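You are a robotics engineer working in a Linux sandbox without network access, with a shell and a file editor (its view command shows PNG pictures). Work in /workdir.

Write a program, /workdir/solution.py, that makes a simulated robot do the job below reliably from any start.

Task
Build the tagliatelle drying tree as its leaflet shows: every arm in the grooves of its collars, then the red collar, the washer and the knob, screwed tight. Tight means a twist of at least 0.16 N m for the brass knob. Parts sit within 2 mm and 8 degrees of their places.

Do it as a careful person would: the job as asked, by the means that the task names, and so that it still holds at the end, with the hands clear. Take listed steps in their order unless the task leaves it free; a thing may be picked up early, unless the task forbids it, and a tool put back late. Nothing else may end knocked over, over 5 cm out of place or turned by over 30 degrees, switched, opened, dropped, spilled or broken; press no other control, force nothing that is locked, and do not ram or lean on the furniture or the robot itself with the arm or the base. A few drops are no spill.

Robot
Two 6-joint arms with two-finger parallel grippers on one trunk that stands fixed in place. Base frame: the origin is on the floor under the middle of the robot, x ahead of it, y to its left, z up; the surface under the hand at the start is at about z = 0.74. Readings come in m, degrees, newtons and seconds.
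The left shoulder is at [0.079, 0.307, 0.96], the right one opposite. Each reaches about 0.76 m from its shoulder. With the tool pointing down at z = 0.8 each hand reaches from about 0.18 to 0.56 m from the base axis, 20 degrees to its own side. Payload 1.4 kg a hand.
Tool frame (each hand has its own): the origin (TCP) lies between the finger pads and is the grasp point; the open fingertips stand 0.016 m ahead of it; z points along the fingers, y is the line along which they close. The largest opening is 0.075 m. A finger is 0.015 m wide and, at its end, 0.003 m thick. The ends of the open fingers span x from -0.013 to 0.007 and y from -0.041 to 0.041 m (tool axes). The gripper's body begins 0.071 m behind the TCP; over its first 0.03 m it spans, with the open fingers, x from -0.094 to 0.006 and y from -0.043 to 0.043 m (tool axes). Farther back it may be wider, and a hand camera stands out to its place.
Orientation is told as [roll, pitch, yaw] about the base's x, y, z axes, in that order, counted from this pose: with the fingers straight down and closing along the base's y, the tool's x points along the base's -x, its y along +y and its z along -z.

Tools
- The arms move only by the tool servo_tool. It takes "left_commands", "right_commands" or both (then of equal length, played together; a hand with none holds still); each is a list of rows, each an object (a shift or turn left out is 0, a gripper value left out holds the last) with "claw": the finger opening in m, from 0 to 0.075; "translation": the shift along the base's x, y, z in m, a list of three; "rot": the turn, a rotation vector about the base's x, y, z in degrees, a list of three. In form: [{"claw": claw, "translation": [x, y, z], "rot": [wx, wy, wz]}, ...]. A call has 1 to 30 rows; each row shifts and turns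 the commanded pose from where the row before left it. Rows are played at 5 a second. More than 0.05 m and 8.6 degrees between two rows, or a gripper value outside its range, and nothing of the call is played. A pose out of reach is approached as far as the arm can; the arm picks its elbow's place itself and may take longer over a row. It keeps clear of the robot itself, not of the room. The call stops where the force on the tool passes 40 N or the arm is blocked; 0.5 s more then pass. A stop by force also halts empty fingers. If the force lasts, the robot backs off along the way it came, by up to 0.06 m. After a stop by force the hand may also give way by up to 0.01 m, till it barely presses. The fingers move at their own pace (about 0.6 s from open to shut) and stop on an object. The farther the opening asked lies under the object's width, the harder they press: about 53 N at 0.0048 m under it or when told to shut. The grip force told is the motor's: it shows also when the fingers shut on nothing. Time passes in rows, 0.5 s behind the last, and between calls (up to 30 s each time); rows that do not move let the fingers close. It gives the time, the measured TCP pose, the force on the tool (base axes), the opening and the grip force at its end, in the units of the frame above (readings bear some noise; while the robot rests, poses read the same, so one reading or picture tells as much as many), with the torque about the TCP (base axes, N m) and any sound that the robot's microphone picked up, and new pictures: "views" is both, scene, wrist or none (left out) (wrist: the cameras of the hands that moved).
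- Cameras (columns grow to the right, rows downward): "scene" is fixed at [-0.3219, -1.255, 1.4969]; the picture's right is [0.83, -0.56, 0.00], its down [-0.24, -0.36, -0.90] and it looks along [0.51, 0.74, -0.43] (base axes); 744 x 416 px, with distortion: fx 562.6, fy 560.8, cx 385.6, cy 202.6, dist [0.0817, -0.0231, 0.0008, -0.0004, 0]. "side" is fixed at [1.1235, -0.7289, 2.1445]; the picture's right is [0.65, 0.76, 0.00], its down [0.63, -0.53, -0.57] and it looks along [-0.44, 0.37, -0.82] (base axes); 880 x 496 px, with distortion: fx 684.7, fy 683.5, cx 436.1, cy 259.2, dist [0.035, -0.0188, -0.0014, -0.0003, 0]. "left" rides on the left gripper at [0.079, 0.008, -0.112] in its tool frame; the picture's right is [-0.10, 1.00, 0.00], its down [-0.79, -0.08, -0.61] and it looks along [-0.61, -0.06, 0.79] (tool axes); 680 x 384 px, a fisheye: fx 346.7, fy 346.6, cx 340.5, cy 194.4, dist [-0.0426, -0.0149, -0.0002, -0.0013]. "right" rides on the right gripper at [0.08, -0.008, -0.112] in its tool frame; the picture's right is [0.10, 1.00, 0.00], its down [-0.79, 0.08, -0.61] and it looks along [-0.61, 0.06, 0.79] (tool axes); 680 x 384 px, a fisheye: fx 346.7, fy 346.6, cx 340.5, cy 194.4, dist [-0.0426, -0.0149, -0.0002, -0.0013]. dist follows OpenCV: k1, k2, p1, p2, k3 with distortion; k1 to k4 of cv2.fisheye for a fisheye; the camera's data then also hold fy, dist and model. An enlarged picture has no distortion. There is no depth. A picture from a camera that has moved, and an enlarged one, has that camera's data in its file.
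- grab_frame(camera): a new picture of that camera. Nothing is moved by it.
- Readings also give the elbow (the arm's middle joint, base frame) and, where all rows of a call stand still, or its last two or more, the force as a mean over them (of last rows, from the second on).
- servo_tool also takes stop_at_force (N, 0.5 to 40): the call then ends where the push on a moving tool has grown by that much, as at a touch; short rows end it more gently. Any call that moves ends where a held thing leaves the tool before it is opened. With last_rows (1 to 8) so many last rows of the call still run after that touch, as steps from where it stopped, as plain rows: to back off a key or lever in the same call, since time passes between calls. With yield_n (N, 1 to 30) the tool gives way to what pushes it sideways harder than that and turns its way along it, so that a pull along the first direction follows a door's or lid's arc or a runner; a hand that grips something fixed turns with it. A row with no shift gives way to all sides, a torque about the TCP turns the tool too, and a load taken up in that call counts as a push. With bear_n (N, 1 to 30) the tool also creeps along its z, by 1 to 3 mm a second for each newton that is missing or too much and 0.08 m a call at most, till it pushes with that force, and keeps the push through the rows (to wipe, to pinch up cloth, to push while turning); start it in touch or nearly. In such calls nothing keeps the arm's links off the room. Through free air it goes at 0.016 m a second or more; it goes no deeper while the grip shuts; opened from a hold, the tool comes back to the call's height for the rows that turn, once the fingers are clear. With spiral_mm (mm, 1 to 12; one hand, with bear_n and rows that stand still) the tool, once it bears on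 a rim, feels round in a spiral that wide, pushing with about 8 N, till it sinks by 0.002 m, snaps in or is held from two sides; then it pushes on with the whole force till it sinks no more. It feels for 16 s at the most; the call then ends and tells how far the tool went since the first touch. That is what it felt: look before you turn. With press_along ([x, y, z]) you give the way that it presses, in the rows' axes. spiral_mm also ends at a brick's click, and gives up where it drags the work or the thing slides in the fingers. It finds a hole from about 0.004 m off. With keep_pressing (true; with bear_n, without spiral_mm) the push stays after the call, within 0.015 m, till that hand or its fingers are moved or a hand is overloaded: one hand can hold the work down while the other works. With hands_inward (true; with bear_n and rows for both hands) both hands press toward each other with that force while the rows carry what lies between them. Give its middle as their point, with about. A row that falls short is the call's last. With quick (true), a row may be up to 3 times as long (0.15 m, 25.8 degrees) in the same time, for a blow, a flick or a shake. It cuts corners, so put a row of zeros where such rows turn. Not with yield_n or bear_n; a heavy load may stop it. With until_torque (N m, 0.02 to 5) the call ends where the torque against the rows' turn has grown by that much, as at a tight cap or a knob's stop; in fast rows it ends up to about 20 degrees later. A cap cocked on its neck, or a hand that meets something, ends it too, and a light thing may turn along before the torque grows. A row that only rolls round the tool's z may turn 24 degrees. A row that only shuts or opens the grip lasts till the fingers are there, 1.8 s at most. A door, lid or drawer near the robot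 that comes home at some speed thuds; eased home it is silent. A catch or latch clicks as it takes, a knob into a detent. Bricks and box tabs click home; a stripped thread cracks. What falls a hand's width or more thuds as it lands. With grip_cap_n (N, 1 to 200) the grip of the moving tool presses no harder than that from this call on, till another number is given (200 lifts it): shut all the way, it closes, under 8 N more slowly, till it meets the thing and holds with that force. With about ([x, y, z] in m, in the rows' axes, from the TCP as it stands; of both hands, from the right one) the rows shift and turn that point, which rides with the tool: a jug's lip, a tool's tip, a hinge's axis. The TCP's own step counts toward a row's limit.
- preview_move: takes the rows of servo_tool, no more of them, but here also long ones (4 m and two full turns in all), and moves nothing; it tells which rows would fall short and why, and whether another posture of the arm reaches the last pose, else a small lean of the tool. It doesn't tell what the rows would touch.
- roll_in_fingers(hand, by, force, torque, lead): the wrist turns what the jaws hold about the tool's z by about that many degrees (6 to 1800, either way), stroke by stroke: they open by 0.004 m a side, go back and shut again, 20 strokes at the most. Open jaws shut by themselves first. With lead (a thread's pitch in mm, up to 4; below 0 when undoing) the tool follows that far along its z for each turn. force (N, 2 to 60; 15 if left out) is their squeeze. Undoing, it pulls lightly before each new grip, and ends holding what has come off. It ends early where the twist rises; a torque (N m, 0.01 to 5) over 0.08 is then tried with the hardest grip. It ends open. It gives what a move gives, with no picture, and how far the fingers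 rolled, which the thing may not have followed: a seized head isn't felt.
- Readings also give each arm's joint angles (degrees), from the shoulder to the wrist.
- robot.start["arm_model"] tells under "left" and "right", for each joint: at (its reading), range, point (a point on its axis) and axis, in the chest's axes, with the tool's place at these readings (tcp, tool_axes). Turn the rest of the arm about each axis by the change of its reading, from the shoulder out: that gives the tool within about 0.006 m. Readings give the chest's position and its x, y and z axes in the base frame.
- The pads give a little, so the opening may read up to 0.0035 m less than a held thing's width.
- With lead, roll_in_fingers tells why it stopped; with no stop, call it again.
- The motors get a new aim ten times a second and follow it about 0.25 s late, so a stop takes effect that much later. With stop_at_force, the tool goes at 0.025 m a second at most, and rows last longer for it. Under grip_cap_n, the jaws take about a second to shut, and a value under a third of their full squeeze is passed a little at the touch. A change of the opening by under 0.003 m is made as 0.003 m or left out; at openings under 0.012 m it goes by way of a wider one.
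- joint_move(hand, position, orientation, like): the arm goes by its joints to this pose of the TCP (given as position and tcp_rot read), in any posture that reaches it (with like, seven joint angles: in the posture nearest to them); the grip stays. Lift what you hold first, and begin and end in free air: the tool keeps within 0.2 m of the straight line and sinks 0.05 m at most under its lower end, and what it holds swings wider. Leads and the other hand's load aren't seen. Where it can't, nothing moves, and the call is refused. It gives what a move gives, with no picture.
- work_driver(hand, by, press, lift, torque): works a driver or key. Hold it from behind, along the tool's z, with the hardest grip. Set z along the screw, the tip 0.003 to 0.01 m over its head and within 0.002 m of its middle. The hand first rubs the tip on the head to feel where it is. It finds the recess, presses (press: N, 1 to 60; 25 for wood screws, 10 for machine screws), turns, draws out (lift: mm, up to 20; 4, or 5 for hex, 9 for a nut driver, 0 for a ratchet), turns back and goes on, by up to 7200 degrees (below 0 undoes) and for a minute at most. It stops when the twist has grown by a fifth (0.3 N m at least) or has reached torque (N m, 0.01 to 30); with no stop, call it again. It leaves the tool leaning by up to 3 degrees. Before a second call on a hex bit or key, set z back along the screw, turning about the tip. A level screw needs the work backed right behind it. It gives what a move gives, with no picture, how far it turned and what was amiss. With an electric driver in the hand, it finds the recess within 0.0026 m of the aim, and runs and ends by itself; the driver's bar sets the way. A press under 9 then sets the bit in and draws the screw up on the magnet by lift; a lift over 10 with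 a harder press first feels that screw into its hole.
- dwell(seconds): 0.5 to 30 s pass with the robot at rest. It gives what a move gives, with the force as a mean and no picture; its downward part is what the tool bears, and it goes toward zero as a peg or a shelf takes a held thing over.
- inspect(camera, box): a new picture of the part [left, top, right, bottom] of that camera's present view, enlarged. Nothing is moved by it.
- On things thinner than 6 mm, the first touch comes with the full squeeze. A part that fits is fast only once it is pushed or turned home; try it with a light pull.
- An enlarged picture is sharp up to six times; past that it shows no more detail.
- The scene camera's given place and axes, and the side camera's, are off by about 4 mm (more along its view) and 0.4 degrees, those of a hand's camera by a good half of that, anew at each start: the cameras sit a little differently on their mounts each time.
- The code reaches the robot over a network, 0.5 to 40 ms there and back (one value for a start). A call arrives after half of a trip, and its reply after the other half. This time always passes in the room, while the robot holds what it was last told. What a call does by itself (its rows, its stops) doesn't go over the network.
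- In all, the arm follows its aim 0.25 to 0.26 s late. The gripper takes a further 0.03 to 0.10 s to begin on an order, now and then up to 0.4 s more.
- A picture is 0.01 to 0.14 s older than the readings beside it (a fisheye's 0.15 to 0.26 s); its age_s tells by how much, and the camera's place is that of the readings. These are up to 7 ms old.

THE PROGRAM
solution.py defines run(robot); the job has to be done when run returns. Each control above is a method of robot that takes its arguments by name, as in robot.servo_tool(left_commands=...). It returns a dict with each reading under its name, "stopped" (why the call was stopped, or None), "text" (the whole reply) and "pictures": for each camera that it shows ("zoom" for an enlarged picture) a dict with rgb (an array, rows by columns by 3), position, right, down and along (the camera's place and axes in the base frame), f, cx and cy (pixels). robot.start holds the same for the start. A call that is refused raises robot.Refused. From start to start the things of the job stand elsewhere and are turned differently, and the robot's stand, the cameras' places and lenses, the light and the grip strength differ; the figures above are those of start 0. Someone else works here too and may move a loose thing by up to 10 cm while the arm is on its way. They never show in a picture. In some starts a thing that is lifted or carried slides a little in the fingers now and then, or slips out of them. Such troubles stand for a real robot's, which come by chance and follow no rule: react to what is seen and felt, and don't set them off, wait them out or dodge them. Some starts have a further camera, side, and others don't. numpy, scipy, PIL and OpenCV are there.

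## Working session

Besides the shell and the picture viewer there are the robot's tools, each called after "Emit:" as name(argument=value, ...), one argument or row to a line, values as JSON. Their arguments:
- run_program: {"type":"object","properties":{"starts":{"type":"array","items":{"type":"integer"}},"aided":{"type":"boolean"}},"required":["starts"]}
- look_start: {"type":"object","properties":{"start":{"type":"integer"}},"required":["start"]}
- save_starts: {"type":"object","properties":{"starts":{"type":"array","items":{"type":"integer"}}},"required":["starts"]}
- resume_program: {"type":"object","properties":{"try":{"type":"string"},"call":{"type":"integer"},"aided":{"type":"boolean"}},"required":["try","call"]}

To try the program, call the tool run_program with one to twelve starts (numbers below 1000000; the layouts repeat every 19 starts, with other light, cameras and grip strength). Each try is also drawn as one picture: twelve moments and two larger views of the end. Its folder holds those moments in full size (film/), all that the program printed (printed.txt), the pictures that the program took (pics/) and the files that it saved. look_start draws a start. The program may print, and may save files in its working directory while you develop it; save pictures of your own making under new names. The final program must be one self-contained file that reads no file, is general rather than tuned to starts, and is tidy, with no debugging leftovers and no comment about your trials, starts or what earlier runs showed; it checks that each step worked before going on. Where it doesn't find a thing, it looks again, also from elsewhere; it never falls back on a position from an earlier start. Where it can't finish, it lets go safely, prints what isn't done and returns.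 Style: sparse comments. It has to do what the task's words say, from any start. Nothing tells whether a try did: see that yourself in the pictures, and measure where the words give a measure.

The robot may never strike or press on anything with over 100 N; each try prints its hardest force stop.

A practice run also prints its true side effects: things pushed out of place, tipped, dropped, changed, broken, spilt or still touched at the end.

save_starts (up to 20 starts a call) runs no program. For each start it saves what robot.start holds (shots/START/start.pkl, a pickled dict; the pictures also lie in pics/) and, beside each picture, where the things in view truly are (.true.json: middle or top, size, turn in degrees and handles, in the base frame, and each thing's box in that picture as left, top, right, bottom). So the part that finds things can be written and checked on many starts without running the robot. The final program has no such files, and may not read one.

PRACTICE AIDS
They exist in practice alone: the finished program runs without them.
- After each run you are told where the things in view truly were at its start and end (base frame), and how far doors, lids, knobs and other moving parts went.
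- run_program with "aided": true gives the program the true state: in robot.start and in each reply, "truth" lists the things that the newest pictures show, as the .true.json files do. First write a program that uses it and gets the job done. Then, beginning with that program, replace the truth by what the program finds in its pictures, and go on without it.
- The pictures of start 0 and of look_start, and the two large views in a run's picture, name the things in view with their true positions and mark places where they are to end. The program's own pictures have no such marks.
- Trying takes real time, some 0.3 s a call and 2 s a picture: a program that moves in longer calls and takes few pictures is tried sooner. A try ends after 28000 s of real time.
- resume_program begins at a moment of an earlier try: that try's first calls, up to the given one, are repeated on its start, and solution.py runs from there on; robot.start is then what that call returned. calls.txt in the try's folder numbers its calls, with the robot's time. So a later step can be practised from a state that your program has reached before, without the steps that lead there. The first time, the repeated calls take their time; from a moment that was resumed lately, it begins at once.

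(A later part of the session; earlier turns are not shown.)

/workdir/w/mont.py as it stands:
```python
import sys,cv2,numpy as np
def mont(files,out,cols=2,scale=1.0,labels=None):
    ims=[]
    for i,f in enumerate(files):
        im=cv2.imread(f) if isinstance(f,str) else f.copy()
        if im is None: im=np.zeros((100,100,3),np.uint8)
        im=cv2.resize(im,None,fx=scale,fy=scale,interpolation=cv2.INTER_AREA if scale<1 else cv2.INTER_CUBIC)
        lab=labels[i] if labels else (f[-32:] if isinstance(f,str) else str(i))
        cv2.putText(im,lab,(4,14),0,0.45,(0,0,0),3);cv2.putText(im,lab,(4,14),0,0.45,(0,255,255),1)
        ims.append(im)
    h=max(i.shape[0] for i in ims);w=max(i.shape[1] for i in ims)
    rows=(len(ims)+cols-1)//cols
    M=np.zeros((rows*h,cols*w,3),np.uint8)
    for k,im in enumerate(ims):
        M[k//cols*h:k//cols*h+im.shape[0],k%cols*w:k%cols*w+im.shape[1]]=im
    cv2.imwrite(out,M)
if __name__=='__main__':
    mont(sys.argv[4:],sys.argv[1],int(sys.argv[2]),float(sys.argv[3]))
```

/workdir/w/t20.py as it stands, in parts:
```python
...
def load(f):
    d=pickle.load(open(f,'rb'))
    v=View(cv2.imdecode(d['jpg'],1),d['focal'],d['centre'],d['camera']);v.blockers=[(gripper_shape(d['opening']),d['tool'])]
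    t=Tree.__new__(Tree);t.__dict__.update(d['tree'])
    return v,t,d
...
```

Emit:
run_program(
  starts=[107,110,111,112,113,114,115,116,117,118,119,126],
  aided=true,
)

```text
start 107: the program ran to its end; ended at 1602 s after 777 calls; force stops 0; side effects: none; picture: runs/045_start107/film.png
truly, at the start (base frame, m): marble tree foot middle [0.489, -0.09, 0.876], turned -152.0 degrees; drying arm middle [0.54, 0.32, 0.761], turned 0.0 degrees; drying arm middle [0.54, 0.272, 0.761], turned 0.0 degrees; drying arm middle [0.54, 0.224, 0.761], turned 0.0 degrees; drying arm middle [0.54, 0.176, 0.761], turned 0.0 degrees; drying arm middle [0.54, 0.128, 0.761], turned 0.0 degrees; drying arm middle [0.54, 0.08, 0.761], turned 0.0 degrees; grooved collar middle [0.631, -0.471, 0.751], turned 55.0 degrees; grooved collar middle [0.699, -0.413, 0.751], turned -98.0 degrees; grooved collar middle [0.515, -0.267, 0.756], turned -110.0 degrees; grooved collar middle [0.51, -0.415, 0.756], turned 138.0 degrees; grooved collar middle [0.429, -0.276, 0.756], turned -8.0 degrees; wide washer middle [0.443, -0.335, 0.755], turned -90.0 degrees; brass knob middle [0.413, -0.4, 0.756], turned -90.0 degrees; collar tray middle [0.515, -0.335, 0.748], turned -90.0 degrees; drying arm tray middle [0.54, 0.2, 0.748], turned -90.0 degrees
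truly, at the end (base frame, m): marble tree foot middle [0.489, -0.09, 0.876], turned -152.0 degrees; drying arm middle [0.489, -0.09, 0.981], turned 0.0 degrees; drying arm middle [0.489, -0.09, 0.957], turned -28.0 degrees; drying arm middle [0.489, -0.09, 0.933], turned -61.0 degrees; drying arm middle [0.489, -0.09, 0.91], turned -92.0 degrees; drying arm middle [0.49, -0.089, 0.886], turned 59.0 degrees; drying arm middle [0.489, -0.089, 0.862], turned 29.0 degrees; grooved collar middle [0.489, -0.09, 0.945], turned 135.0 degrees; grooved collar middle [0.489, -0.09, 0.969], turned -13.0 degrees; grooved collar middle [0.489, -0.09, 0.874], turned -137.0 degrees; grooved collar middle [0.489, -0.089, 0.921], turned 103.0 degrees; grooved collar middle [0.49, -0.089, 0.898], turned 74.0 degrees; red top collar middle [0.489, -0.09, 0.99], turned 178.0 degrees; wide washer middle [0.489, -0.09, 0.998], turned -69.0 degrees; brass knob middle [0.489, -0.09, 1.01], turned 38.0 degrees; collar tray middle [0.515, -0.335, 0.748], turned -90.0 degrees
The tree is built; its knob took a twist of 0.44 N m.

start 110: the program ran to its end; ended at 1706 s after 881 calls; force stops 0; side effects: none; picture: runs/045_start110/film.png
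truly, at the start (base frame, m): marble tree foot middle [0.556, 0.082, 0.876], turned -177.0 degrees; drying arm middle [0.464, 0.469, 0.761], turned 0.0 degrees; drying arm middle [0.464, 0.421, 0.761], turned 0.0 degrees; drying arm middle [0.464, 0.373, 0.761], turned 0.0 degrees; drying arm middle [0.464, 0.325, 0.761], turned 0.0 degrees; drying arm middle [0.464, 0.277, 0.761], turned 0.0 degrees; drying arm middle [0.464, 0.229, 0.761], turned 0.0 degrees; grooved collar middle [0.659, -0.209, 0.751], turned 108.0 degrees; grooved collar middle [0.531, -0.211, 0.756], turned 166.0 degrees; grooved collar middle [0.449, -0.14, 0.756], turned -112.0 degrees; grooved collar middle [0.447, -0.208, 0.756], turned -17.0 degrees; grooved collar middle [0.444, -0.276, 0.756], turned -62.0 degrees; red top collar middle [0.521, -0.143, 0.752], turned -72.0 degrees; wide washer middle [0.375, -0.205, 0.755], turned -92.0 degrees; brass knob middle [0.342, -0.252, 0.756], turned 76.0 degrees; drying arm tray middle [0.464, 0.349, 0.748], turned -90.0 degrees
truly, at the end (base frame, m): marble tree foot middle [0.477, 0.018, 0.876], turned 177.0 degrees; drying arm middle [0.478, 0.017, 0.957], turned -62.0 degrees; drying arm middle [0.478, 0.018, 0.981], turned -32.0 degrees; drying arm middle [0.478, 0.018, 0.933], turned -93.0 degrees; drying arm middle [0.478, 0.018, 0.909], turned 58.0 degrees; drying arm middle [0.478, 0.018, 0.886], turned 27.0 degrees; drying arm middle [0.478, 0.018, 0.862], turned -4.0 degrees; grooved collar middle [0.478, 0.018, 0.969], turned 133.0 degrees; grooved collar middle [0.478, 0.018, 0.921], turned -109.0 degrees; grooved collar middle [0.478, 0.017, 0.874], turned -169.0 degrees; grooved collar middle [0.478, 0.018, 0.898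], turned 42.0 degrees; grooved collar middle [0.478, 0.018, 0.945], turned -78.0 degrees; red top collar middle [0.478, 0.018, 0.99], turned -32.0 degrees; wide washer middle [0.478, 0.018, 0.998], turned -78.0 degrees; brass knob middle [0.477, 0.018, 1.01], turned -163.0 degrees; drying arm tray middle [0.464, 0.349, 0.748], turned -90.0 degrees
The tree is built; its knob took a twist of 0.33 N m.

start 111: the program ran to its end; ended at 1584 s after 776 calls; force stops 0; side effects: none; picture: runs/045_start111/film.png
truly, at the start (base frame, m): marble tree foot middle [0.509, -0.025, 0.876], turned 109.0 degrees; drying arm middle [0.54, 0.37, 0.761], turned 0.0 degrees; drying arm middle [0.54, 0.322, 0.761], turned 0.0 degrees; drying arm middle [0.54, 0.274, 0.761], turned 0.0 degrees; drying arm middle [0.54, 0.226, 0.761], turned 0.0 degrees; drying arm middle [0.54, 0.178, 0.761], turned 0.0 degrees; drying arm middle [0.54, 0.13, 0.761], turned 0.0 degrees; grooved collar middle [0.597, -0.336, 0.756], turned -165.0 degrees; grooved collar middle [0.579, -0.432, 0.751], turned 157.0 degrees; grooved collar middle [0.451, -0.2, 0.756], turned 157.0 degrees; grooved collar middle [0.523, -0.249, 0.756], turned -85.0 degrees; grooved collar middle [0.506, -0.337, 0.756], turned -139.0 degrees; red top collar middle [0.587, -0.217, 0.752], turned -70.0 degrees; wide washer middle [0.443, -0.285, 0.755], turned -90.0 degrees; brass knob middle [0.427, -0.334, 0.756], turned -163.0 degrees; collar tray middle [0.515, -0.285, 0.748], turned -90.0 degrees
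truly, at the end (base frame, m): marble tree foot middle [0.509, -0.025, 0.876], turned 109.0 degrees; drying arm middle [0.509, -0.025, 0.981], turned 80.0 degrees; drying arm middle [0.51, -0.025, 0.957], turned 48.0 degrees; drying arm middle [0.51, -0.026, 0.933], turned 19.0 degrees; drying arm middle [0.51, -0.026, 0.909], turned -11.0 degrees; drying arm middle [0.51, -0.026, 0.886], turned -41.0 degrees; drying arm middle [0.51, -0.026, 0.862], turned -71.0 degrees; grooved collar middle [0.51, -0.025, 0.945], turned -146.0 degrees; grooved collar middle [0.509, -0.025, 0.969], turned -116.0 degrees; grooved collar middle [0.509, -0.026, 0.874], turned 123.0 degrees; grooved collar middle [0.51, -0.026, 0.898], turned -26.0 degrees; grooved collar middle [0.51, -0.026, 0.921], turned -176.0 degrees; red top collar middle [0.509, -0.026, 0.99], turned -100.0 degrees; wide washer middle [0.509, -0.026, 0.998], turned -38.0 degrees; brass knob middle [0.509, -0.025, 1.01], turned -43.0 degrees; collar tray middle [0.516, -0.283, 0.748], turned -90.0 degrees
The tree is built; its knob took a twist of 0.37 N m.

start 112: the program ran to its end; ended at 1621 s after 798 calls; force stops 0; side effects: none; picture: runs/045_start112/film.png
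truly, at the start (base frame, m): marble tree foot middle [0.48, 0.004, 0.876], turned 76.0 degrees; drying arm middle [0.449, 0.421, 0.761], turned -6.0 degrees; drying arm middle [0.444, 0.373, 0.761], turned -6.0 degrees; drying arm middle [0.44, 0.325, 0.761], turned -6.0 degrees; drying arm middle [0.435, 0.278, 0.761], turned -6.0 degrees; drying arm middle [0.43, 0.23, 0.761], turned -6.0 degrees; drying arm middle [0.426, 0.182, 0.761], turned -6.0 degrees; grooved collar middle [0.467, -0.407, 0.751], turned 115.0 degrees; grooved collar middle [0.502, -0.319, 0.756], turned 9.0 degrees; grooved collar middle [0.415, -0.167, 0.756], turned -110.0 degrees; grooved collar middle [0.415, -0.235, 0.756], turned -15.0 degrees; grooved collar middle [0.415, -0.303, 0.756], turned -60.0 degrees; red top collar middle [0.487, -0.167, 0.752], turned -70.0 degrees; wide washer middle [0.343, -0.235, 0.755], turned -90.0 degrees; brass knob middle [0.343, -0.297, 0.756], turned -90.0 degrees; drying arm tray middle [0.437, 0.302, 0.748], turned -96.0 degrees
truly, at the end (base frame, m): marble tree foot middle [0.48, 0.004, 0.876], turned 76.0 degrees; drying arm middle [0.48, 0.004, 0.981], turned 44.0 degrees; drying arm middle [0.48, 0.004, 0.957], turned 13.0 degrees; drying arm middle [0.48, 0.004, 0.933], turned -18.0 degrees; drying arm middle [0.48, 0.004, 0.91], turned -46.0 degrees; drying arm middle [0.48, 0.004, 0.862], turned -104.0 degrees; drying arm middle [0.48, 0.004, 0.886], turned -75.0 degrees; grooved collar middle [0.48, 0.004, 0.969], turned -151.0 degrees; grooved collar middle [0.48, 0.004, 0.945], turned -3.0 degrees; grooved collar middle [0.48, 0.005, 0.874], turned -89.0 degrees; grooved collar middle [0.479, 0.005, 0.898], turned -60.0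 degrees; grooved collar middle [0.48, 0.004, 0.921], turned -32.0 degrees; red top collar middle [0.48, 0.004, 0.99], turned -137.0 degrees; wide washer middle [0.48, 0.004, 0.998], turned -85.0 degrees; brass knob middle [0.48, 0.004, 1.01], turned 56.0 degrees; drying arm tray middle [0.437, 0.302, 0.748], turned -96.0 degrees
The tree is built; its knob took a twist of 0.36 N m.

start 113: the program ran to its end; ended at 1727 s after 866 calls; force stops 0; side effects: none; picture: runs/045_start113/film.png
truly, at the start (base frame, m): marble tree foot middle [0.547, -0.046, 0.876], turned 26.0 degrees; drying arm middle [0.531, 0.374, 0.761], turned -1.0 degrees; drying arm middle [0.53, 0.326, 0.761], turned -1.0 degrees; drying arm middle [0.529, 0.278, 0.761], turned -1.0 degrees; drying arm middle [0.529, 0.23, 0.761], turned -1.0 degrees; drying arm middle [0.528, 0.182, 0.761], turned -1.0 degrees; drying arm middle [0.527, 0.134, 0.761], turned -1.0 degrees; grooved collar middle [0.584, -0.438, 0.751], turned -105.0 degrees; grooved collar middle [0.703, -0.325, 0.751], turned -179.0 degrees; grooved collar middle [0.515, -0.217, 0.756], turned -110.0 degrees; grooved collar middle [0.515, -0.285, 0.756], turned -15.0 degrees; grooved collar middle [0.502, -0.367, 0.756], turned -132.0 degrees; red top collar middle [0.587, -0.217, 0.752], turned -70.0 degrees; wide washer middle [0.443, -0.285, 0.755], turned -90.0 degrees; brass knob middle [0.409, -0.367, 0.756], turned 158.0 degrees; drying arm tray middle [0.529, 0.254, 0.748], turned -91.0 degrees
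truly, at the end (base frame, m): marble tree foot middle [0.511, -0.048, 0.876], turned 25.0 degrees; drying arm middle [0.511, -0.048, 0.981], turned -3.0 degrees; drying arm middle [0.511, -0.048, 0.957], turned -33.0 degrees; drying arm middle [0.511, -0.049, 0.933], turned -65.0 degrees; drying arm middle [0.511, -0.048, 0.91], turned -94.0 degrees; drying arm middle [0.511, -0.048, 0.886], turned 55.0 degrees; drying arm middle [0.511, -0.047, 0.862], turned 25.0 degrees; grooved collar middle [0.511, -0.048, 0.969], turned -18.0 degrees; grooved collar middle [0.51, -0.048, 0.945], turned 131.0 degrees; grooved collar middle [0.511, -0.047, 0.874], turned -141.0 degrees; grooved collar middle [0.511, -0.048, 0.898], turned 70.0 degrees; grooved collar middle [0.511, -0.047, 0.921], turned -80.0 degrees; red top collar middle [0.511, -0.048, 0.99], turned 176.0 degrees; wide washer middle [0.51, -0.048, 0.998], turned -69.0 degrees; brass knob middle [0.511, -0.048, 1.01], turned -119.0 degrees; collar tray middle [0.515, -0.285, 0.748], turned -90.0 degrees
The tree is built; its knob took a twist of 0.32 N m.

start 114: the program ran to its end; ended at 1619 s after 762 calls; force stops 0; side effects: none; picture: runs/045_start114/film.png
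truly, at the start (base frame, m): marble tree foot middle [0.503, -0.122, 0.876], turned 166.0 degrees; drying arm middle [0.433, 0.272, 0.761], turned 1.0 degrees; drying arm middle [0.434, 0.224, 0.761], turned 1.0 degrees; drying arm middle [0.436, 0.176, 0.761], turned 1.0 degrees; drying arm middle [0.437, 0.128, 0.761], turned 1.0 degrees; drying arm middle [0.438, 0.08, 0.761], turned 1.0 degrees; drying arm middle [0.439, 0.032, 0.761], turned 1.0 degrees; grooved collar middle [0.436, -0.557, 0.751], turned 37.0 degrees; grooved collar middle [0.613, -0.492, 0.751], turned -81.0 degrees; grooved collar middle [0.394, -0.301, 0.756], turned -133.0 degrees; grooved collar middle [0.414, -0.429, 0.756], turned -145.0 degrees; grooved collar middle [0.323, -0.329, 0.756], turned -106.0 degrees; red top collar middle [0.487, -0.317, 0.752], turned -70.0 degrees; wide washer middle [0.343, -0.385, 0.755], turned -90.0 degrees; brass knob middle [0.351, -0.465, 0.756], turned 100.0 degrees; collar tray middle [0.415, -0.385, 0.748], turned -90.0 degrees
truly, at the end (base frame, m): marble tree foot middle [0.451, -0.124, 0.876], turned 159.0 degrees; drying arm middle [0.451, -0.124, 0.981], turned -48.0 degrees; drying arm middle [0.451, -0.124, 0.958], turned -76.0 degrees; drying arm middle [0.451, -0.123, 0.934], turned 71.0 degrees; drying arm middle [0.451, -0.124, 0.862], turned -22.0 degrees; drying arm middle [0.451, -0.123, 0.91], turned 39.0 degrees; drying arm middle [0.451, -0.124, 0.886], turned 10.0 degrees; grooved collar middle [0.451, -0.123, 0.946], turned 88.0 degrees; grooved collar middle [0.451, -0.123, 0.97], turned -61.0 degrees; grooved collar middle [0.451, -0.124, 0.874], turned -6.0 degrees; grooved collar middle [0.451, -0.123, 0.922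], turned -125.0 degrees; grooved collar middle [0.451, -0.124, 0.898], turned -156.0 degrees; red top collar middle [0.451, -0.124, 0.99], turned -50.0 degrees; wide washer middle [0.451, -0.124, 0.998], turned -51.0 degrees; brass knob middle [0.451, -0.124, 1.01], turned -4.0 degrees; collar tray middle [0.422, -0.389, 0.748], turned -90.0 degrees
The tree is built; its knob took a twist of 0.40 N m.

start 115: the program ran to its end; ended at 1612 s after 797 calls; force stops 0; side effects: none; picture: runs/045_start115/film.png
truly, at the start (base frame, m): marble tree foot middle [0.473, -0.089, 0.876], turned 173.0 degrees; drying arm middle [0.537, 0.307, 0.761], turned 1.0 degrees; drying arm middle [0.538, 0.259, 0.761], turned 1.0 degrees; drying arm middle [0.539, 0.211, 0.761], turned 1.0 degrees; drying arm middle [0.54, 0.164, 0.761], turned 1.0 degrees; drying arm middle [0.541, 0.116, 0.761], turned 1.0 degrees; drying arm middle [0.541, 0.068, 0.761], turned 1.0 degrees; grooved collar middle [0.596, -0.333, 0.756], turned 49.0 degrees; grooved collar middle [0.67, -0.453, 0.751], turned 15.0 degrees; grooved collar middle [0.44, -0.255, 0.756], turned 93.0 degrees; grooved collar middle [0.51, -0.329, 0.756], turned -15.0 degrees; grooved collar middle [0.494, -0.393, 0.756], turned 7.0 degrees; red top collar middle [0.535, -0.246, 0.752], turned 21.0 degrees; wide washer middle [0.438, -0.33, 0.755], turned -90.0 degrees; brass knob middle [0.487, -0.501, 0.751], turned -52.0 degrees; collar tray middle [0.51, -0.329, 0.748], turned -90.0 degrees
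truly, at the end (base frame, m): marble tree foot middle [0.473, -0.089, 0.876], turned 173.0 degrees; drying arm middle [0.473, -0.089, 0.981], turned -41.0 degrees; drying arm middle [0.473, -0.09, 0.957], turned -68.0 degrees; drying arm middle [0.473, -0.09, 0.933], turned -100.0 degrees; drying arm middle [0.474, -0.089, 0.91], turned 52.0 degrees; drying arm middle [0.473, -0.089, 0.886], turned 22.0 degrees; drying arm middle [0.474, -0.089, 0.862], turned -7.0 degrees; grooved collar middle [0.473, -0.089, 0.898], turned 37.0 degrees; grooved collar middle [0.473, -0.089, 0.969], turned 126.0 degrees; grooved collar middle [0.473, -0.089, 0.874], turned -173.0 degrees; grooved collar middle [0.472, -0.089, 0.945], turned -84.0 degrees; grooved collar middle [0.473, -0.09, 0.922], turned 66.0 degrees; red top collar middle [0.472, -0.089, 0.99], turned -43.0 degrees; wide washer middle [0.472, -0.089, 0.998], turned -77.0 degrees; brass knob middle [0.473, -0.089, 1.01], turned 88.0 degrees; collar tray middle [0.509, -0.329, 0.748], turned -90.0 degrees
The tree is built; its knob took a twist of 0.50 N m.

start 116: the program ran to its end; ended at 1779 s after 901 calls; force stops 0; side effects: none; picture: runs/045_start116/film.png
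truly, at the start (base frame, m): marble tree foot middle [0.596, -0.029, 0.876], turned -75.0 degrees; drying arm middle [0.579, 0.362, 0.761], turned -1.0 degrees; drying arm middle [0.579, 0.314, 0.761], turned -1.0 degrees; drying arm middle [0.578, 0.266, 0.761], turned -1.0 degrees; drying arm middle [0.577, 0.218, 0.761], turned -1.0 degrees; drying arm middle [0.576, 0.17, 0.761], turned -1.0 degrees; drying arm middle [0.575, 0.122, 0.761], turned -1.0 degrees; grooved collar middle [0.746, -0.387, 0.751], turned -8.0 degrees; grooved collar middle [0.54, -0.477, 0.751], turned 14.0 degrees; grooved collar middle [0.511, -0.202, 0.756], turned 70.0 degrees; grooved collar middle [0.565, -0.285, 0.756], turned -15.0 degrees; grooved collar middle [0.565, -0.353, 0.756], turned -60.0 degrees; red top collar middle [0.637, -0.217, 0.752], turned -70.0 degrees; wide washer middle [0.493, -0.285, 0.755], turned -90.0 degrees; brass knob middle [0.433, -0.362, 0.754], turned 173.0 degrees; collar tray middle [0.565, -0.285, 0.748], turned -90.0 degrees
truly, at the end (base frame, m): marble tree foot middle [0.513, -0.041, 0.876], turned -77.0 degrees; drying arm middle [0.513, -0.041, 0.981], turned 66.0 degrees; drying arm middle [0.513, -0.041, 0.957], turned 37.0 degrees; drying arm middle [0.514, -0.041, 0.933], turned 10.0 degrees; drying arm middle [0.514, -0.041, 0.909], turned -17.0 degrees; drying arm middle [0.514, -0.041, 0.886], turned -47.0 degrees; drying arm middle [0.514, -0.042, 0.862], turned -76.0 degrees; grooved collar middle [0.514, -0.041, 0.945], turned 24.0 degrees; grooved collar middle [0.513, -0.041, 0.969], turned 51.0 degrees; grooved collar middle [0.513, -0.041, 0.898], turned -32.0 degrees; grooved collar middle [0.514, -0.041,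 0.874], turned -62.0 degrees; grooved collar middle [0.514, -0.041, 0.921], turned -3.0 degrees; red top collar middle [0.513, -0.041, 0.989], turned -116.0 degrees; wide washer middle [0.513, -0.041, 0.997], turned -101.0 degrees; brass knob middle [0.513, -0.041, 1.009], turned -164.0 degrees; collar tray middle [0.565, -0.285, 0.748], turned -90.0 degrees
The tree is built; its knob took a twist of 0.48 N m.

start 117: the program ran to its end; ended at 1860 s after 899 calls; force stops 0; side effects: none; picture: runs/045_start117/film.png
truly, at the start (base frame, m): marble tree foot middle [0.567, -0.12, 0.876], turned 91.0 degrees; drying arm middle [0.477, 0.259, 0.761], turned 0.0 degrees; drying arm middle [0.477, 0.211, 0.761], turned 0.0 degrees; drying arm middle [0.476, 0.163, 0.761], turned 0.0 degrees; drying arm middle [0.476, 0.115, 0.761], turned 0.0 degrees; drying arm middle [0.476, 0.067, 0.761], turned 0.0 degrees; drying arm middle [0.475, 0.019, 0.761], turned 0.0 degrees; grooved collar middle [0.613, -0.419, 0.751], turned 158.0 degrees; grooved collar middle [0.542, -0.54, 0.751], turned 100.0 degrees; grooved collar middle [0.394, -0.311, 0.756], turned -94.0 degrees; grooved collar middle [0.45, -0.371, 0.756], turned -20.0 degrees; grooved collar middle [0.443, -0.439, 0.756], turned -65.0 degrees; red top collar middle [0.528, -0.31, 0.752], turned -75.0 degrees; wide washer middle [0.378, -0.364, 0.755], turned -95.0 degrees; brass knob middle [0.372, -0.426, 0.756], turned -95.0 degrees; collar tray middle [0.45, -0.371, 0.748], turned -95.0 degrees
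truly, at the end (base frame, m): marble tree foot middle [0.454, -0.12, 0.876], turned 93.0 degrees; drying arm middle [0.455, -0.12, 0.981], turned 67.0 degrees; drying arm middle [0.455, -0.121, 0.933], turned 7.0 degrees; drying arm middle [0.455, -0.12, 0.957], turned 35.0 degrees; drying arm middle [0.454, -0.12, 0.862], turned -87.0 degrees; drying arm middle [0.455, -0.121, 0.909], turned -25.0 degrees; drying arm middle [0.454, -0.121, 0.886], turned -55.0 degrees; grooved collar middle [0.455, -0.121, 0.945], turned -160.0 degrees; grooved collar middle [0.455, -0.12, 0.969], turned -129.0 degrees; grooved collar middle [0.454, -0.12, 0.874], turned -71.0 degrees; grooved collar middle [0.454, -0.121, 0.898], turned -40.0 degrees; grooved collar middle [0.454, -0.121, 0.921], turned -10.0 degrees; red top collar middle [0.454, -0.121, 0.99], turned -113.0 degrees; wide washer middle [0.455, -0.121, 0.998], turned -57.0 degrees; brass knob middle [0.454, -0.12, 1.01], turned -138.0 degrees; collar tray middle [0.45, -0.371, 0.748], turned -95.0 degrees
The tree is built; its knob took a twist of 0.34 N m.

start 118: the program ran to its end; ended at 1703 s after 827 calls; force stops 0; side effects: none; picture: runs/045_start118/film.png
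truly, at the start (base frame, m): marble tree foot middle [0.512, -0.004, 0.876], turned -178.0 degrees; drying arm middle [0.552, 0.421, 0.761], turned 1.0 degrees; drying arm middle [0.554, 0.373, 0.761], turned 1.0 degrees; drying arm middle [0.555, 0.325, 0.761], turned 1.0 degrees; drying arm middle [0.556, 0.278, 0.761], turned 1.0 degrees; drying arm middle [0.557, 0.23, 0.761], turned 1.0 degrees; drying arm middle [0.558, 0.182, 0.761], turned 1.0 degrees; grooved collar middle [0.692, -0.23, 0.751], turned 116.0 degrees; grooved collar middle [0.69, -0.358, 0.751], turned -165.0 degrees; grooved collar middle [0.572, -0.209, 0.756], turned 179.0 degrees; grooved collar middle [0.501, -0.265, 0.756], turned -10.0 degrees; grooved collar middle [0.507, -0.333, 0.756], turned -55.0 degrees; red top collar middle [0.416, -0.211, 0.752], turned 129.0 degrees; wide washer middle [0.429, -0.272, 0.755], turned -85.0 degrees; brass knob middle [0.407, -0.326, 0.756], turned 93.0 degrees; collar tray middle [0.501, -0.265, 0.748], turned -85.0 degrees
truly, at the end (base frame, m): marble tree foot middle [0.499, -0.013, 0.876], turned -177.0 degrees; drying arm middle [0.499, -0.013, 0.981], turned -26.0 degrees; drying arm middle [0.499, -0.013, 0.957], turned -55.0 degrees; drying arm middle [0.499, -0.013, 0.933], turned -87.0 degrees; drying arm middle [0.499, -0.013, 0.91], turned 63.0 degrees; drying arm middle [0.499, -0.012, 0.886], turned 34.0 degrees; drying arm middle [0.499, -0.013, 0.862], turned 3.0 degrees; grooved collar middle [0.499, -0.013, 0.969], turned 139.0 degrees; grooved collar middle [0.499, -0.013, 0.945], turned -72.0 degrees; grooved collar middle [0.499, -0.013, 0.874], turned -161.0 degrees; grooved collar middle [0.499, -0.012, 0.898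], turned 49.0 degrees; grooved collar middle [0.499, -0.013, 0.921], turned -102.0 degrees; red top collar middle [0.499, -0.013, 0.99], turned 153.0 degrees; wide washer middle [0.499, -0.013, 0.998], turned -61.0 degrees; brass knob middle [0.499, -0.013, 1.01], turned 140.0 degrees; collar tray middle [0.501, -0.265, 0.748], turned -85.0 degrees
The tree is built; its knob took a twist of 0.32 N m.

start 119: the program ran to its end; ended at 1565 s after 775 calls; force stops 0; side effects: none; picture: runs/045_start119/film.png
truly, at the start (base frame, m): marble tree foot middle [0.586, 0.01, 0.876], turned -64.0 degrees; drying arm middle [0.533, 0.423, 0.761], turned 1.0 degrees; drying arm middle [0.534, 0.375, 0.761], turned 1.0 degrees; drying arm middle [0.535, 0.327, 0.761], turned 1.0 degrees; drying arm middle [0.535, 0.279, 0.761], turned 1.0 degrees; drying arm middle [0.536, 0.231, 0.761], turned 1.0 degrees; drying arm middle [0.537, 0.183, 0.761], turned 1.0 degrees; grooved collar middle [0.687, -0.223, 0.751], turned -176.0 degrees; grooved collar middle [0.682, -0.315, 0.751], turned -136.0 degrees; grooved collar middle [0.515, -0.167, 0.756], turned -110.0 degrees; grooved collar middle [0.515, -0.235, 0.756], turned -15.0 degrees; grooved collar middle [0.432, -0.185, 0.756], turned -176.0 degrees; red top collar middle [0.587, -0.167, 0.752], turned -70.0 degrees; wide washer middle [0.443, -0.235, 0.755], turned -90.0 degrees; brass knob middle [0.423, -0.279, 0.756], turned 170.0 degrees; collar tray middle [0.515, -0.235, 0.748], turned -90.0 degrees
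truly, at the end (base frame, m): marble tree foot middle [0.497, -0.022, 0.876], turned -66.0 degrees; drying arm middle [0.498, -0.022, 0.981], turned 80.0 degrees; drying arm middle [0.498, -0.022, 0.957], turned 50.0 degrees; drying arm middle [0.498, -0.022, 0.933], turned 21.0 degrees; drying arm middle [0.498, -0.022, 0.91], turned -8.0 degrees; drying arm middle [0.498, -0.023, 0.886], turned -36.0 degrees; drying arm middle [0.498, -0.023, 0.862], turned -66.0 degrees; grooved collar middle [0.498, -0.022, 0.945], turned -145.0 degrees; grooved collar middle [0.498, -0.022, 0.969], turned -115.0 degrees; grooved collar middle [0.497, -0.023, 0.874], turned -50.0 degrees; grooved collar middle [0.498, -0.022, 0.921], turned 7.0 degrees; grooved collar middle [0.497, -0.022, 0.898], turned 158.0 degrees; red top collar middle [0.497, -0.023, 0.99], turned -99.0 degrees; wide washer middle [0.497, -0.023, 0.998], turned -93.0 degrees; brass knob middle [0.497, -0.022, 1.01], turned -68.0 degrees; drying arm tray middle [0.535, 0.303, 0.748], turned -89.0 degrees
The tree is built; its knob took a twist of 0.29 N m.

start 126: the program ran to its end; ended at 1703 s after 837 calls; force stops 0; side effects: none; picture: runs/045_start126/film.png
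truly, at the start (base frame, m): marble tree foot middle [0.489, -0.09, 0.876], turned -152.0 degrees; drying arm middle [0.54, 0.32, 0.761], turned 0.0 degrees; drying arm middle [0.54, 0.272, 0.761], turned 0.0 degrees; drying arm middle [0.54, 0.224, 0.761], turned 0.0 degrees; drying arm middle [0.54, 0.176, 0.761], turned 0.0 degrees; drying arm middle [0.54, 0.128, 0.761], turned 0.0 degrees; drying arm middle [0.54, 0.08, 0.761], turned 0.0 degrees; grooved collar middle [0.631, -0.471, 0.751], turned 55.0 degrees; grooved collar middle [0.699, -0.413, 0.751], turned -98.0 degrees; grooved collar middle [0.515, -0.267, 0.756], turned -110.0 degrees; grooved collar middle [0.51, -0.415, 0.756], turned 138.0 degrees; grooved collar middle [0.429, -0.276, 0.756], turned -8.0 degrees; red top collar middle [0.587, -0.267, 0.752], turned -70.0 degrees; wide washer middle [0.443, -0.335, 0.755], turned -90.0 degrees; brass knob middle [0.413, -0.4, 0.756], turned -90.0 degrees; collar tray middle [0.515, -0.335, 0.748], turned -90.0 degrees
truly, at the end (base frame, m): marble tree foot middle [0.489, -0.09, 0.876], turned -152.0 degrees; drying arm middle [0.489, -0.09, 0.981], turned -4.0 degrees; drying arm middle [0.489, -0.09, 0.957], turned -30.0 degrees; drying arm middle [0.489, -0.09, 0.933], turned -62.0 degrees; drying arm middle [0.489, -0.089, 0.909], turned -93.0 degrees; drying arm middle [0.49, -0.089, 0.886], turned 58.0 degrees; drying arm middle [0.49, -0.089, 0.862], turned 29.0 degrees; grooved collar middle [0.489, -0.09, 0.945], turned 133.0 degrees; grooved collar middle [0.489, -0.09, 0.969], turned -17.0 degrees; grooved collar middle [0.49, -0.09, 0.874], turned -138.0 degrees; grooved collar middle [0.489, -0.089, 0.921], turned 102.0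 degrees; grooved collar middle [0.489, -0.089, 0.898], turned 73.0 degrees; red top collar middle [0.489, -0.09, 0.989], turned 174.0 degrees; wide washer middle [0.489, -0.09, 0.997], turned -92.0 degrees; brass knob middle [0.489, -0.09, 1.009], turned -117.0 degrees; collar tray middle [0.515, -0.335, 0.748], turned -90.0 degrees
The tree is built; its knob took a twist of 0.38 N m.
```

```bash
cd /workdir && grep -E " top .*TRUE|SETBACK|brace|regrip " runs/045_start116/log.txt | sed -E 's/\[[^]]*\] \| //' | cut -c1-150 | head -40; awk '/brace/{p=1} p' runs/045_start116/log.txt | cut -c1-260 | head -30
```

```text
86 184s top 0.86 trunk 0.89 above 0.45 yaw -74.6 off -0.2 TRUE drying above 0 off ideal 1 tilt 0
91 211s SETBACK the collar is not where it was
135 296s top 0.80 trunk 0.90 above 0.07 yaw -74.6 off -0.2 TRUE grooved above 0 off ideal 1 tilt 0
171 375s top 0.90 trunk 0.81 above -0.03 yaw -44.5 off -0.1 TRUE drying above 0 off ideal 1 tilt 0
209 460s top 0.83 trunk 0.83 above -0.23 yaw -45.2 off -0.8 TRUE grooved above 0 off ideal 0 tilt 0
243 532s top 0.90 trunk 0.72 above 0.34 yaw -14.8 off -0.4 TRUE drying above 0 off ideal 0 tilt 0
272 596s top 0.80 trunk 0.74 above 0.08 yaw -14.9 off -0.5 TRUE grooved above 0 off ideal 1 tilt 0
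311 674s top 0.91 trunk 0.76 above 0.21 yaw 15.5 off -0.1 TRUE drying above -1 off ideal 1 tilt 0
342 746s top 0.83 trunk 0.68 above 0.30 yaw 15.6 off -0.0 TRUE grooved above -1 off ideal 1 tilt 0
379 817s top 0.91 trunk 0.67 above 3.31 yaw -13.0 off -58.6 TRUE drying above 2 off ideal -58 tilt 0
379 817s regrip right -13.007397212155896 45.0 1.062850909364759
392 856s top 0.92 trunk 0.74 above 0.36 yaw 45.1 off -0.5 TRUE drying above -1 off ideal 1 tilt 0
423 920s top 0.78 trunk 0.70 above -0.11 yaw 46.0 off 0.4 TRUE grooved above -1 off ideal 2 tilt 0
460 992s top 0.88 trunk 0.48 above 0.97 yaw -13.5 off -89.1 TRUE drying above 2 off ideal -88 tilt 0
460 992s regrip right -13.455999271108697 45.0 1.3647805363692986
473 1033s top 0.88 trunk 0.71 above 0.37 yaw 75.4 off -0.2 TRUE drying above -1 off ideal 1 tilt 0
511 1116s top 0.82 trunk 0.71 above 0.16 yaw 76.0 off 0.4 TRUE red above -1 off ideal 1 tilt 0
544 1179s top 0.99 trunk 0.76 above -0.14 yaw 28.0 off -0.0 TRUE wide above -1 off ideal 14 tilt 0
585 1272s top 0.82 trunk 0.73 above 8.12 yaw -0.4 off -29.6 TRUE brass above 7 off ideal -40 tilt 0
616 1336s top 0.73 trunk 0.77 above 6.29 yaw 1.1 off -28.0 TRUE brass above 5 off ideal -19 tilt 0
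642 1395s top 0.68 trunk 0.74 above 4.50 yaw 1.2 off -28.0 TRUE brass above 3 off ideal 6 tilt 0
668 1455s top 0.69 trunk 0.76 above 2.59 yaw 1.3 off -27.9 TRUE brass above 1 off ideal 26 tilt 0
685 1492s top 0.71 trunk 0.74 above 1.72 yaw 1.9 off -27.2 TRUE brass above 0 off ideal 70 tilt 0
691 1504s top 0.76 trunk 0.70 above 1.16 yaw 2.5 off -26.6 TRUE brass above 0 off ideal -34 tilt 0
691 1504s brace 1.3964807431773525 [ 51.17 102.72 244.  ] -66.10241061881615 51.99999999999999
891 1758s top 0.76 trunk 0.73 above -0.23 yaw 1.9 off -27.2 TRUE brass above -2 off ideal -87 tilt 0
691 1504s brace 1.3964807431773525 [ 51.17 102.72 244.  ] -66.10241061881615 51.99999999999999
693 1510s seen shift 0.63 [-1.01 -0.35 -0.79]
715 1537s stroke [0.1  0.12 0.14 0.14 0.11 0.14 0.14 0.15 0.09 0.13 0.1  0.16 0.11 0.12 0.12] 0.0 [-1.45  1.15  1.08 -0.03  0.77 -0.62] ((1.0, 8.0), ([0.513, -0.041], -76.0), -101.0)
734 1561s stroke [0.1  0.11 0.15 0.13 0.14 0.13 0.16 0.13 0.12 0.15 0.1  0.08 0.12 0.17 0.12] 0.0 [-1.7   1.45 -1.54 -0.07  0.77 -0.38] ((1.0, -54.0), ([0.514, -0.041], -76.0), -101.0)
755 1587s stroke [0.12 0.13 0.13 0.1  0.14 0.12 0.15 0.13 0.13 0.15 0.13 0.17 0.11 0.15 0.1 ] -0.02 [-1.37  1.32 -1.58 -0.38  1.   -0.24] ((0.999, -114.0), ([0.514, -0.041], -76.0), -101.0)
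774 1611s stroke [0.11 0.09 0.2  0.12 0.12 0.13 0.11 0.13 0.07 0.15 0.15 0.1  0.11 0.14 0.13] 0.01 [-1.49  0.93 -2.7   0.    0.82 -0.2 ] ((0.999, -175.0), ([0.513, -0.041], -76.0), -101.0)
793 1635s stroke [0.13 0.14 0.13 0.12 0.16 0.13 0.11 0.1  0.14 0.08 0.12 0.14 0.11 0.11 0.14] 0.02 [-2.29  0.26 -2.31 -0.24  0.88  0.16] ((0.999, 126.0), ([0.513, -0.041], -76.0), -101.0)
812 1659s stroke [0.13 0.14 0.11 0.15 0.13 0.15 0.14 0.13 0.11 0.13 0.13 0.08 0.13 0.13 0.11] -0.01 [-2.94  0.61 -2.52 -0.19  0.94 -0.21] ((0.999, 65.0), ([0.514, -0.041], -76.0), -101.0)
832 1684s stroke [0.13 0.15 0.11 0.15 0.18 0.14 0.11 0.16 0.15 0.11 0.12 0.14 0.16 0.21 0.25] 0.13 [-1.43  0.2   0.22 -0.4   0.46  0.22] ((0.999, 6.0), ([0.513, -0.041], -76.0), -107.0)
851 1708s stroke [0.16 0.15 0.16 0.11 0.18 0.13 0.18 0.16 0.15 0.15 0.18 0.14 0.16 0.17 0.18] 0.05 [-1.99  0.38 -0.88 -0.38  0.55 -0.07] ((0.998, -54.0), ([0.513, -0.041], -76.0), -114.0)
870 1732s stroke [0.21 0.19 0.16 0.16 0.16 0.14 0.17 0.17 0.17 0.18 0.19 0.23 0.2  0.21 0.23] 0.09 [-1.45  0.65 -0.83 -0.13  0.3  -0.24] ((0.998, -115.0), ([0.513, -0.041], -76.0), -115.0)
887 1753s stroke [0.21 0.17 0.2  0.13 0.21 0.16 0.21 0.22 0.22 0.25 0.23 0.24 0.64] 0.48 [-0.09  1.37  0.15 -0.86  0.08  1.25] ((0.998, -164.0), ([0.513, -0.041], -77.0), -116.0)
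891 1758s top 0.76 trunk 0.73 above -0.23 yaw 1.9 off -27.2 [ 0.51 -0.65  0.67 -2.56  0.38 -0.58] | TRUE brass above -2 off ideal -87 tilt 0
893 1763s checkpoint add_knob14
```

```bash
cd /workdir && for s in 107 110 111 112 113 114 115 116 117 118 119 126; do echo "== $s setbacks: $(grep -c SETBACK runs/045_start$s/log.txt) $(grep SETBACK runs/045_start$s/log.txt | cut -d' ' -f1,4- | tr '\n' ';')"; grep "s brace" runs/045_start$s/log.txt | cut -c1-140; done
```

```text
== 107 setbacks: 0 
634 1415s brace 5.106067695966549 [-85.52  76.85 220.  ] -85.22034580342452 42.00000000000001
634 1415s brace 5.264868104100449 [-86.49  75.1  220.  ] -65.22034580342452 42.0
634 1415s brace 5.42366851223435 [-88.42  71.6  220.  ] -45.22034580342452 42.0
634 1415s brace 5.439401029299882 [-85.04  77.73 220.  ] -85.22034580342452 51.99999999999999
== 110 setbacks: 1 382 the left hand fell short: stopped in row 5 (left hand): the held thing left the tool; the commanded pose is now the measured one;
707 1480s brace 1.7417605955303497 [ 73.07 -93.41 244.  ] -33.731453438774956 51.99999999999999
707 1480s brace 2.232772329669084 [ 82.81 -78.27 244.  ] -13.731453438774963 51.99999999999999
707 1480s brace 2.4270563400384355 [-38.12 107.01 220.  ] -66.86676875417166 42.0
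== 111 setbacks: 0 
623 1385s brace 1.045553337709186 [ 40.87 106.57 244.  ] -64.09266966740688 42.0
== 112 setbacks: 1 60 the left hand fell short: stopped in row 5 (left hand): the held thing left the tool; the commanded pose is now the measured one;
653 1427s brace 1.6768555104695628 [ 94.38  64.9  244.  ] -63.471355591003444 51.99999999999999
== 113 setbacks: 0 
663 1466s brace 4.6902767645105214 [-80.51  82.41 220.  ] -78.86242717732362 42.0
== 114 setbacks: 1 188 the right hand fell short: stopped in row 4 (right hand): the held thing left the tool; the commanded pose is now the measured one;
639 1455s brace 2.2024689346840325 [ -6.1  113.44 220.  ] -80.34162120730127 42.0
== 115 setbacks: 1 172 the collar is not where it was;
662 1433s brace 2.847761855119656 [-31.55 109.31 220.  ] -78.19106087077512 42.00000000000001
== 116 setbacks: 1 91 the collar is not where it was;
691 1504s brace 1.3964807431773525 [ 51.17 102.72 244.  ] -66.10241061881615 51.99999999999999
== 117 setbacks: 2 282 the left hand fell short: stopped in row 5 (left hand): the held thing left the tool; the commanded pose is now the measured one;571 the right hand fell short: stopped in row 4 (right hand): the held thing left the tool; the commanded pose is now the measured one;
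737 1648s brace 1.4052628451945606 [ 68.91  91.76 244.  ] -75.52405027380544 51.99999999999999
== 118 setbacks: 1 517 the right hand fell short: stopped in row 6 (right hand): the held thing left the tool; the commanded pose is now the measured one;
683 1512s brace 3.063040629924034 [-49.33 102.52 220.  ] -70.64282616903061 42.0
== 119 setbacks: 0 
631 1377s brace 0.9962647721240429 [ 32.03 109.76 244.  ] -64.535270599121 42.0
== 126 setbacks: 1 407 the left hand fell short: stopped in row 6 (left hand): the held thing left the tool; the commanded pose is now the measured one;
640 1448s brace 5.096650365188208 [-85.34  77.05 220.  ] -85.1922924693977 42.0
640 1448s brace 5.255450773322108 [-86.31  75.3  220.  ] -65.19229246939769 42.0
640 1448s brace 5.4142511814560095 [-88.25  71.8  220.  ] -45.192292469397685 42.0
640 1448s brace 5.429983698521541 [-84.86  77.92 220.  ] -85.1922924693977 51.99999999999999
```

```bash
cd /workdir && ls runs/045_start116/film; python3 - <<'EOF'
import pickle,numpy as np
L=pickle.load(open('runs/045_start116/log.pkl','rb'))
for n,a,k,r in L:
    if 691<=n<=700 or n in(715,812,832,851,870,887,891,892) :
        t=[(x['name'][:3],x['yaw'],x['tilt']) for x in r.get('truth') or [] if x['centre'][2]>.93]
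        print(n,a,[x for x in k if 'commands' in x],r.get('left_position'),r.get('left_tcp_rot'),r.get('left_force'),t)
EOF
python3 w/mont.py w/m.png 2 0.9 runs/045_start116/dbg/0693_shift.jpg runs/045_start116/dbg/0891_top.jpg runs/045_start111/dbg/*_shift.jpg
```

```text
00_0s.png
01_49s.png
02_104s.png
03_168s.png
04_289s.png
05_414s.png
06_640s.png
07_886s.png
08_1105s.png
09_1293s.png
10_1592s.png
11_1779s.png
691 inspect [] None None None [('dry', 76.0, 0), ('dry', 45.0, 0), ('dry', 15.0, 0), ('gro', 30.0, 0), ('gro', 60.0, 0), ('red', -104.0, 0), ('wid', -62.0, 0), ('bra', 70.0, 0)]
692 servo_tool ['left_commands'] [0.5709, 0.0693, 1.0331] [-6.4, -55.4, -58.7] [-12.2, 2.6, -3.7] [('dry', 76.0, 0), ('dry', 45.0, 0), ('dry', 15.0, 0), ('gro', 30.0, 0), ('gro', 60.0, 0), ('red', -104.0, 0), ('wid', -62.0, 0), ('bra', 70.0, 0)]
693 inspect [] None None None [('dry', 76.0, 0), ('dry', 45.0, 0), ('dry', 15.0, 0), ('gro', 30.0, 0), ('gro', 60.0, 0), ('red', -104.0, 0), ('wid', -62.0, 0), ('bra', 70.0, 0)]
694 servo_tool ['left_commands'] [0.5719, 0.0571, 0.9886] [-7.3, -55.1, -58.9] [1.5, 0.6, 2.3] [('dry', 76.0, 0), ('dry', 45.0, 0), ('dry', 15.0, 0), ('gro', 30.0, 0), ('gro', 60.0, 0), ('red', -104.0, 0), ('wid', -62.0, 0), ('bra', 70.0, 0)]
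695 servo_tool ['left_commands'] [0.5609, 0.061, 0.9897] [-7.3, -55.1, -58.8] [11.0, -1.2, 3.7] [('dry', 79.0, 0), ('dry', 45.0, 0), ('dry', 15.0, 0), ('gro', 30.0, 0), ('gro', 62.0, 0), ('red', -101.0, 0), ('wid', -59.0, 0), ('bra', 70.0, 0)]
696 servo_tool ['left_commands'] [0.559, 0.0617, 0.9915] [-7.4, -55.3, -58.6] [6.0, -1.5, -0.2] [('dry', 79.0, 0), ('dry', 46.0, 0), ('dry', 15.0, 0), ('gro', 31.0, 0), ('gro', 63.0, 0), ('red', -101.0, 0), ('wid', -58.0, 0), ('bra', 70.0, 0)]
697 servo_tool ['left_commands'] [0.5575, 0.0604, 0.9914] [-7.6, -55.1, -58.6] [1.5, 0.3, -3.8] [('dry', 79.0, 0), ('dry', 46.0, 0), ('dry', 15.0, 0), ('gro', 31.0, 0), ('gro', 63.0, 0), ('red', -101.0, 0), ('wid', -58.0, 0), ('bra', 70.0, 0)]
698 servo_tool ['right_commands'] [0.5575, 0.0603, 0.9918] [-7.5, -55.1, -58.7] [1.1, 0.7, -3.8] [('dry', 79.0, 0), ('dry', 46.0, 0), ('dry', 15.0, 0), ('gro', 31.0, 0), ('gro', 63.0, 0), ('red', -101.0, 0), ('wid', -58.0, 0), ('bra', 70.0, 0)]
699 servo_tool ['right_commands'] [0.5573, 0.06, 0.9921] [-7.5, -55.1, -58.7] [0.4, 0.3, -3.5] [('dry', 79.0, 0), ('dry', 46.0, 0), ('dry', 15.0, 0), ('gro', 31.0, 0), ('gro', 63.0, 0), ('red', -101.0, 0), ('wid', -58.0, 0), ('bra', 70.0, 0)]
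700 servo_tool ['right_commands'] [0.5574, 0.0599, 0.9924] [-7.4, -55.2, -58.8] [1.4, 0.3, -3.2] [('dry', 79.0, 0), ('dry', 46.0, 0), ('dry', 15.0, 0), ('gro', 31.0, 0), ('gro', 63.0, 0), ('red', -101.0, 0), ('wid', -58.0, 0), ('bra', 70.0, 0)]
715 servo_tool ['right_commands'] [0.557, 0.0589, 0.9954] [-7.0, -55.4, -59.2] [1.4, -0.6, -2.6] [('dry', 79.0, 0), ('dry', 46.0, 0), ('dry', 15.0, 0), ('gro', 31.0, 0), ('gro', 63.0, 0), ('red', -101.0, 0), ('wid', -58.0, 0), ('bra', 8.0, 0)]
812 servo_tool ['right_commands'] [0.5575, 0.0576, 1.0063] [-5.4, -56.1, -60.6] [0.3, 0.0, -0.5] [('dry', 79.0, 0), ('dry', 46.0, 0), ('dry', 15.0, 0), ('gro', 31.0, 0), ('gro', 62.0, 0), ('red', -101.0, 0), ('wid', -59.0, 0), ('bra', 65.0, 0)]
832 servo_tool ['right_commands'] [0.5571, 0.0575, 1.0072] [-5.3, -56.2, -60.7] [1.3, 0.4, -0.5] [('dry', 74.0, 0), ('dry', 42.0, 0), ('dry', 13.0, 0), ('gro', 28.0, 0), ('gro', 58.0, 0), ('red', -107.0, 0), ('wid', -68.0, 0), ('bra', 6.0, 0)]
851 servo_tool ['right_commands'] [0.5571, 0.0573, 1.0079] [-5.2, -56.2, -60.8] [1.5, -1.0, -1.1] [('dry', 68.0, 0), ('dry', 39.0, 0), ('dry', 11.0, 0), ('gro', 25.0, 0), ('gro', 53.0, 0), ('red', -114.0, 0), ('wid', -81.0, 0), ('bra', -54.0, 0)]
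870 servo_tool ['right_commands'] [0.5574, 0.0576, 1.0092] [-4.9, -56.3, -61.0] [1.8, -0.4, -0.4] [('dry', 67.0, 0), ('dry', 38.0, 0), ('dry', 11.0, 0), ('gro', 25.0, 0), ('gro', 52.0, 0), ('red', -115.0, 0), ('wid', -91.0, 0), ('bra', -115.0, 0)]
887 servo_tool ['right_commands'] [0.5583, 0.0571, 1.0104] [-4.4, -56.6, -61.4] [0.7, 0.4, 0.6] [('dry', 65.0, 0), ('dry', 37.0, 0), ('dry', 10.0, 0), ('gro', 24.0, 0), ('gro', 51.0, 0), ('red', -116.0, 0), ('wid', -101.0, 0), ('bra', -164.0, 0)]
891 inspect [] None None None [('dry', 66.0, 0), ('dry', 37.0, 0), ('dry', 10.0, 0), ('gro', 24.0, 0), ('gro', 51.0, 0), ('red', -116.0, 0), ('wid', -101.0, 0), ('bra', -164.0, 0)]
892 servo_tool ['left_commands'] [0.5695, 0.0693, 1.0445] [-4.3, -56.8, -61.1] [-9.4, 0.2, -5.0] [('dry', 66.0, 0), ('dry', 37.0, 0), ('dry', 10.0, 0), ('gro', 24.0, 0), ('gro', 51.0, 0), ('red', -116.0, 0), ('wid', -101.0, 0), ('bra', -164.0, 0)]
```

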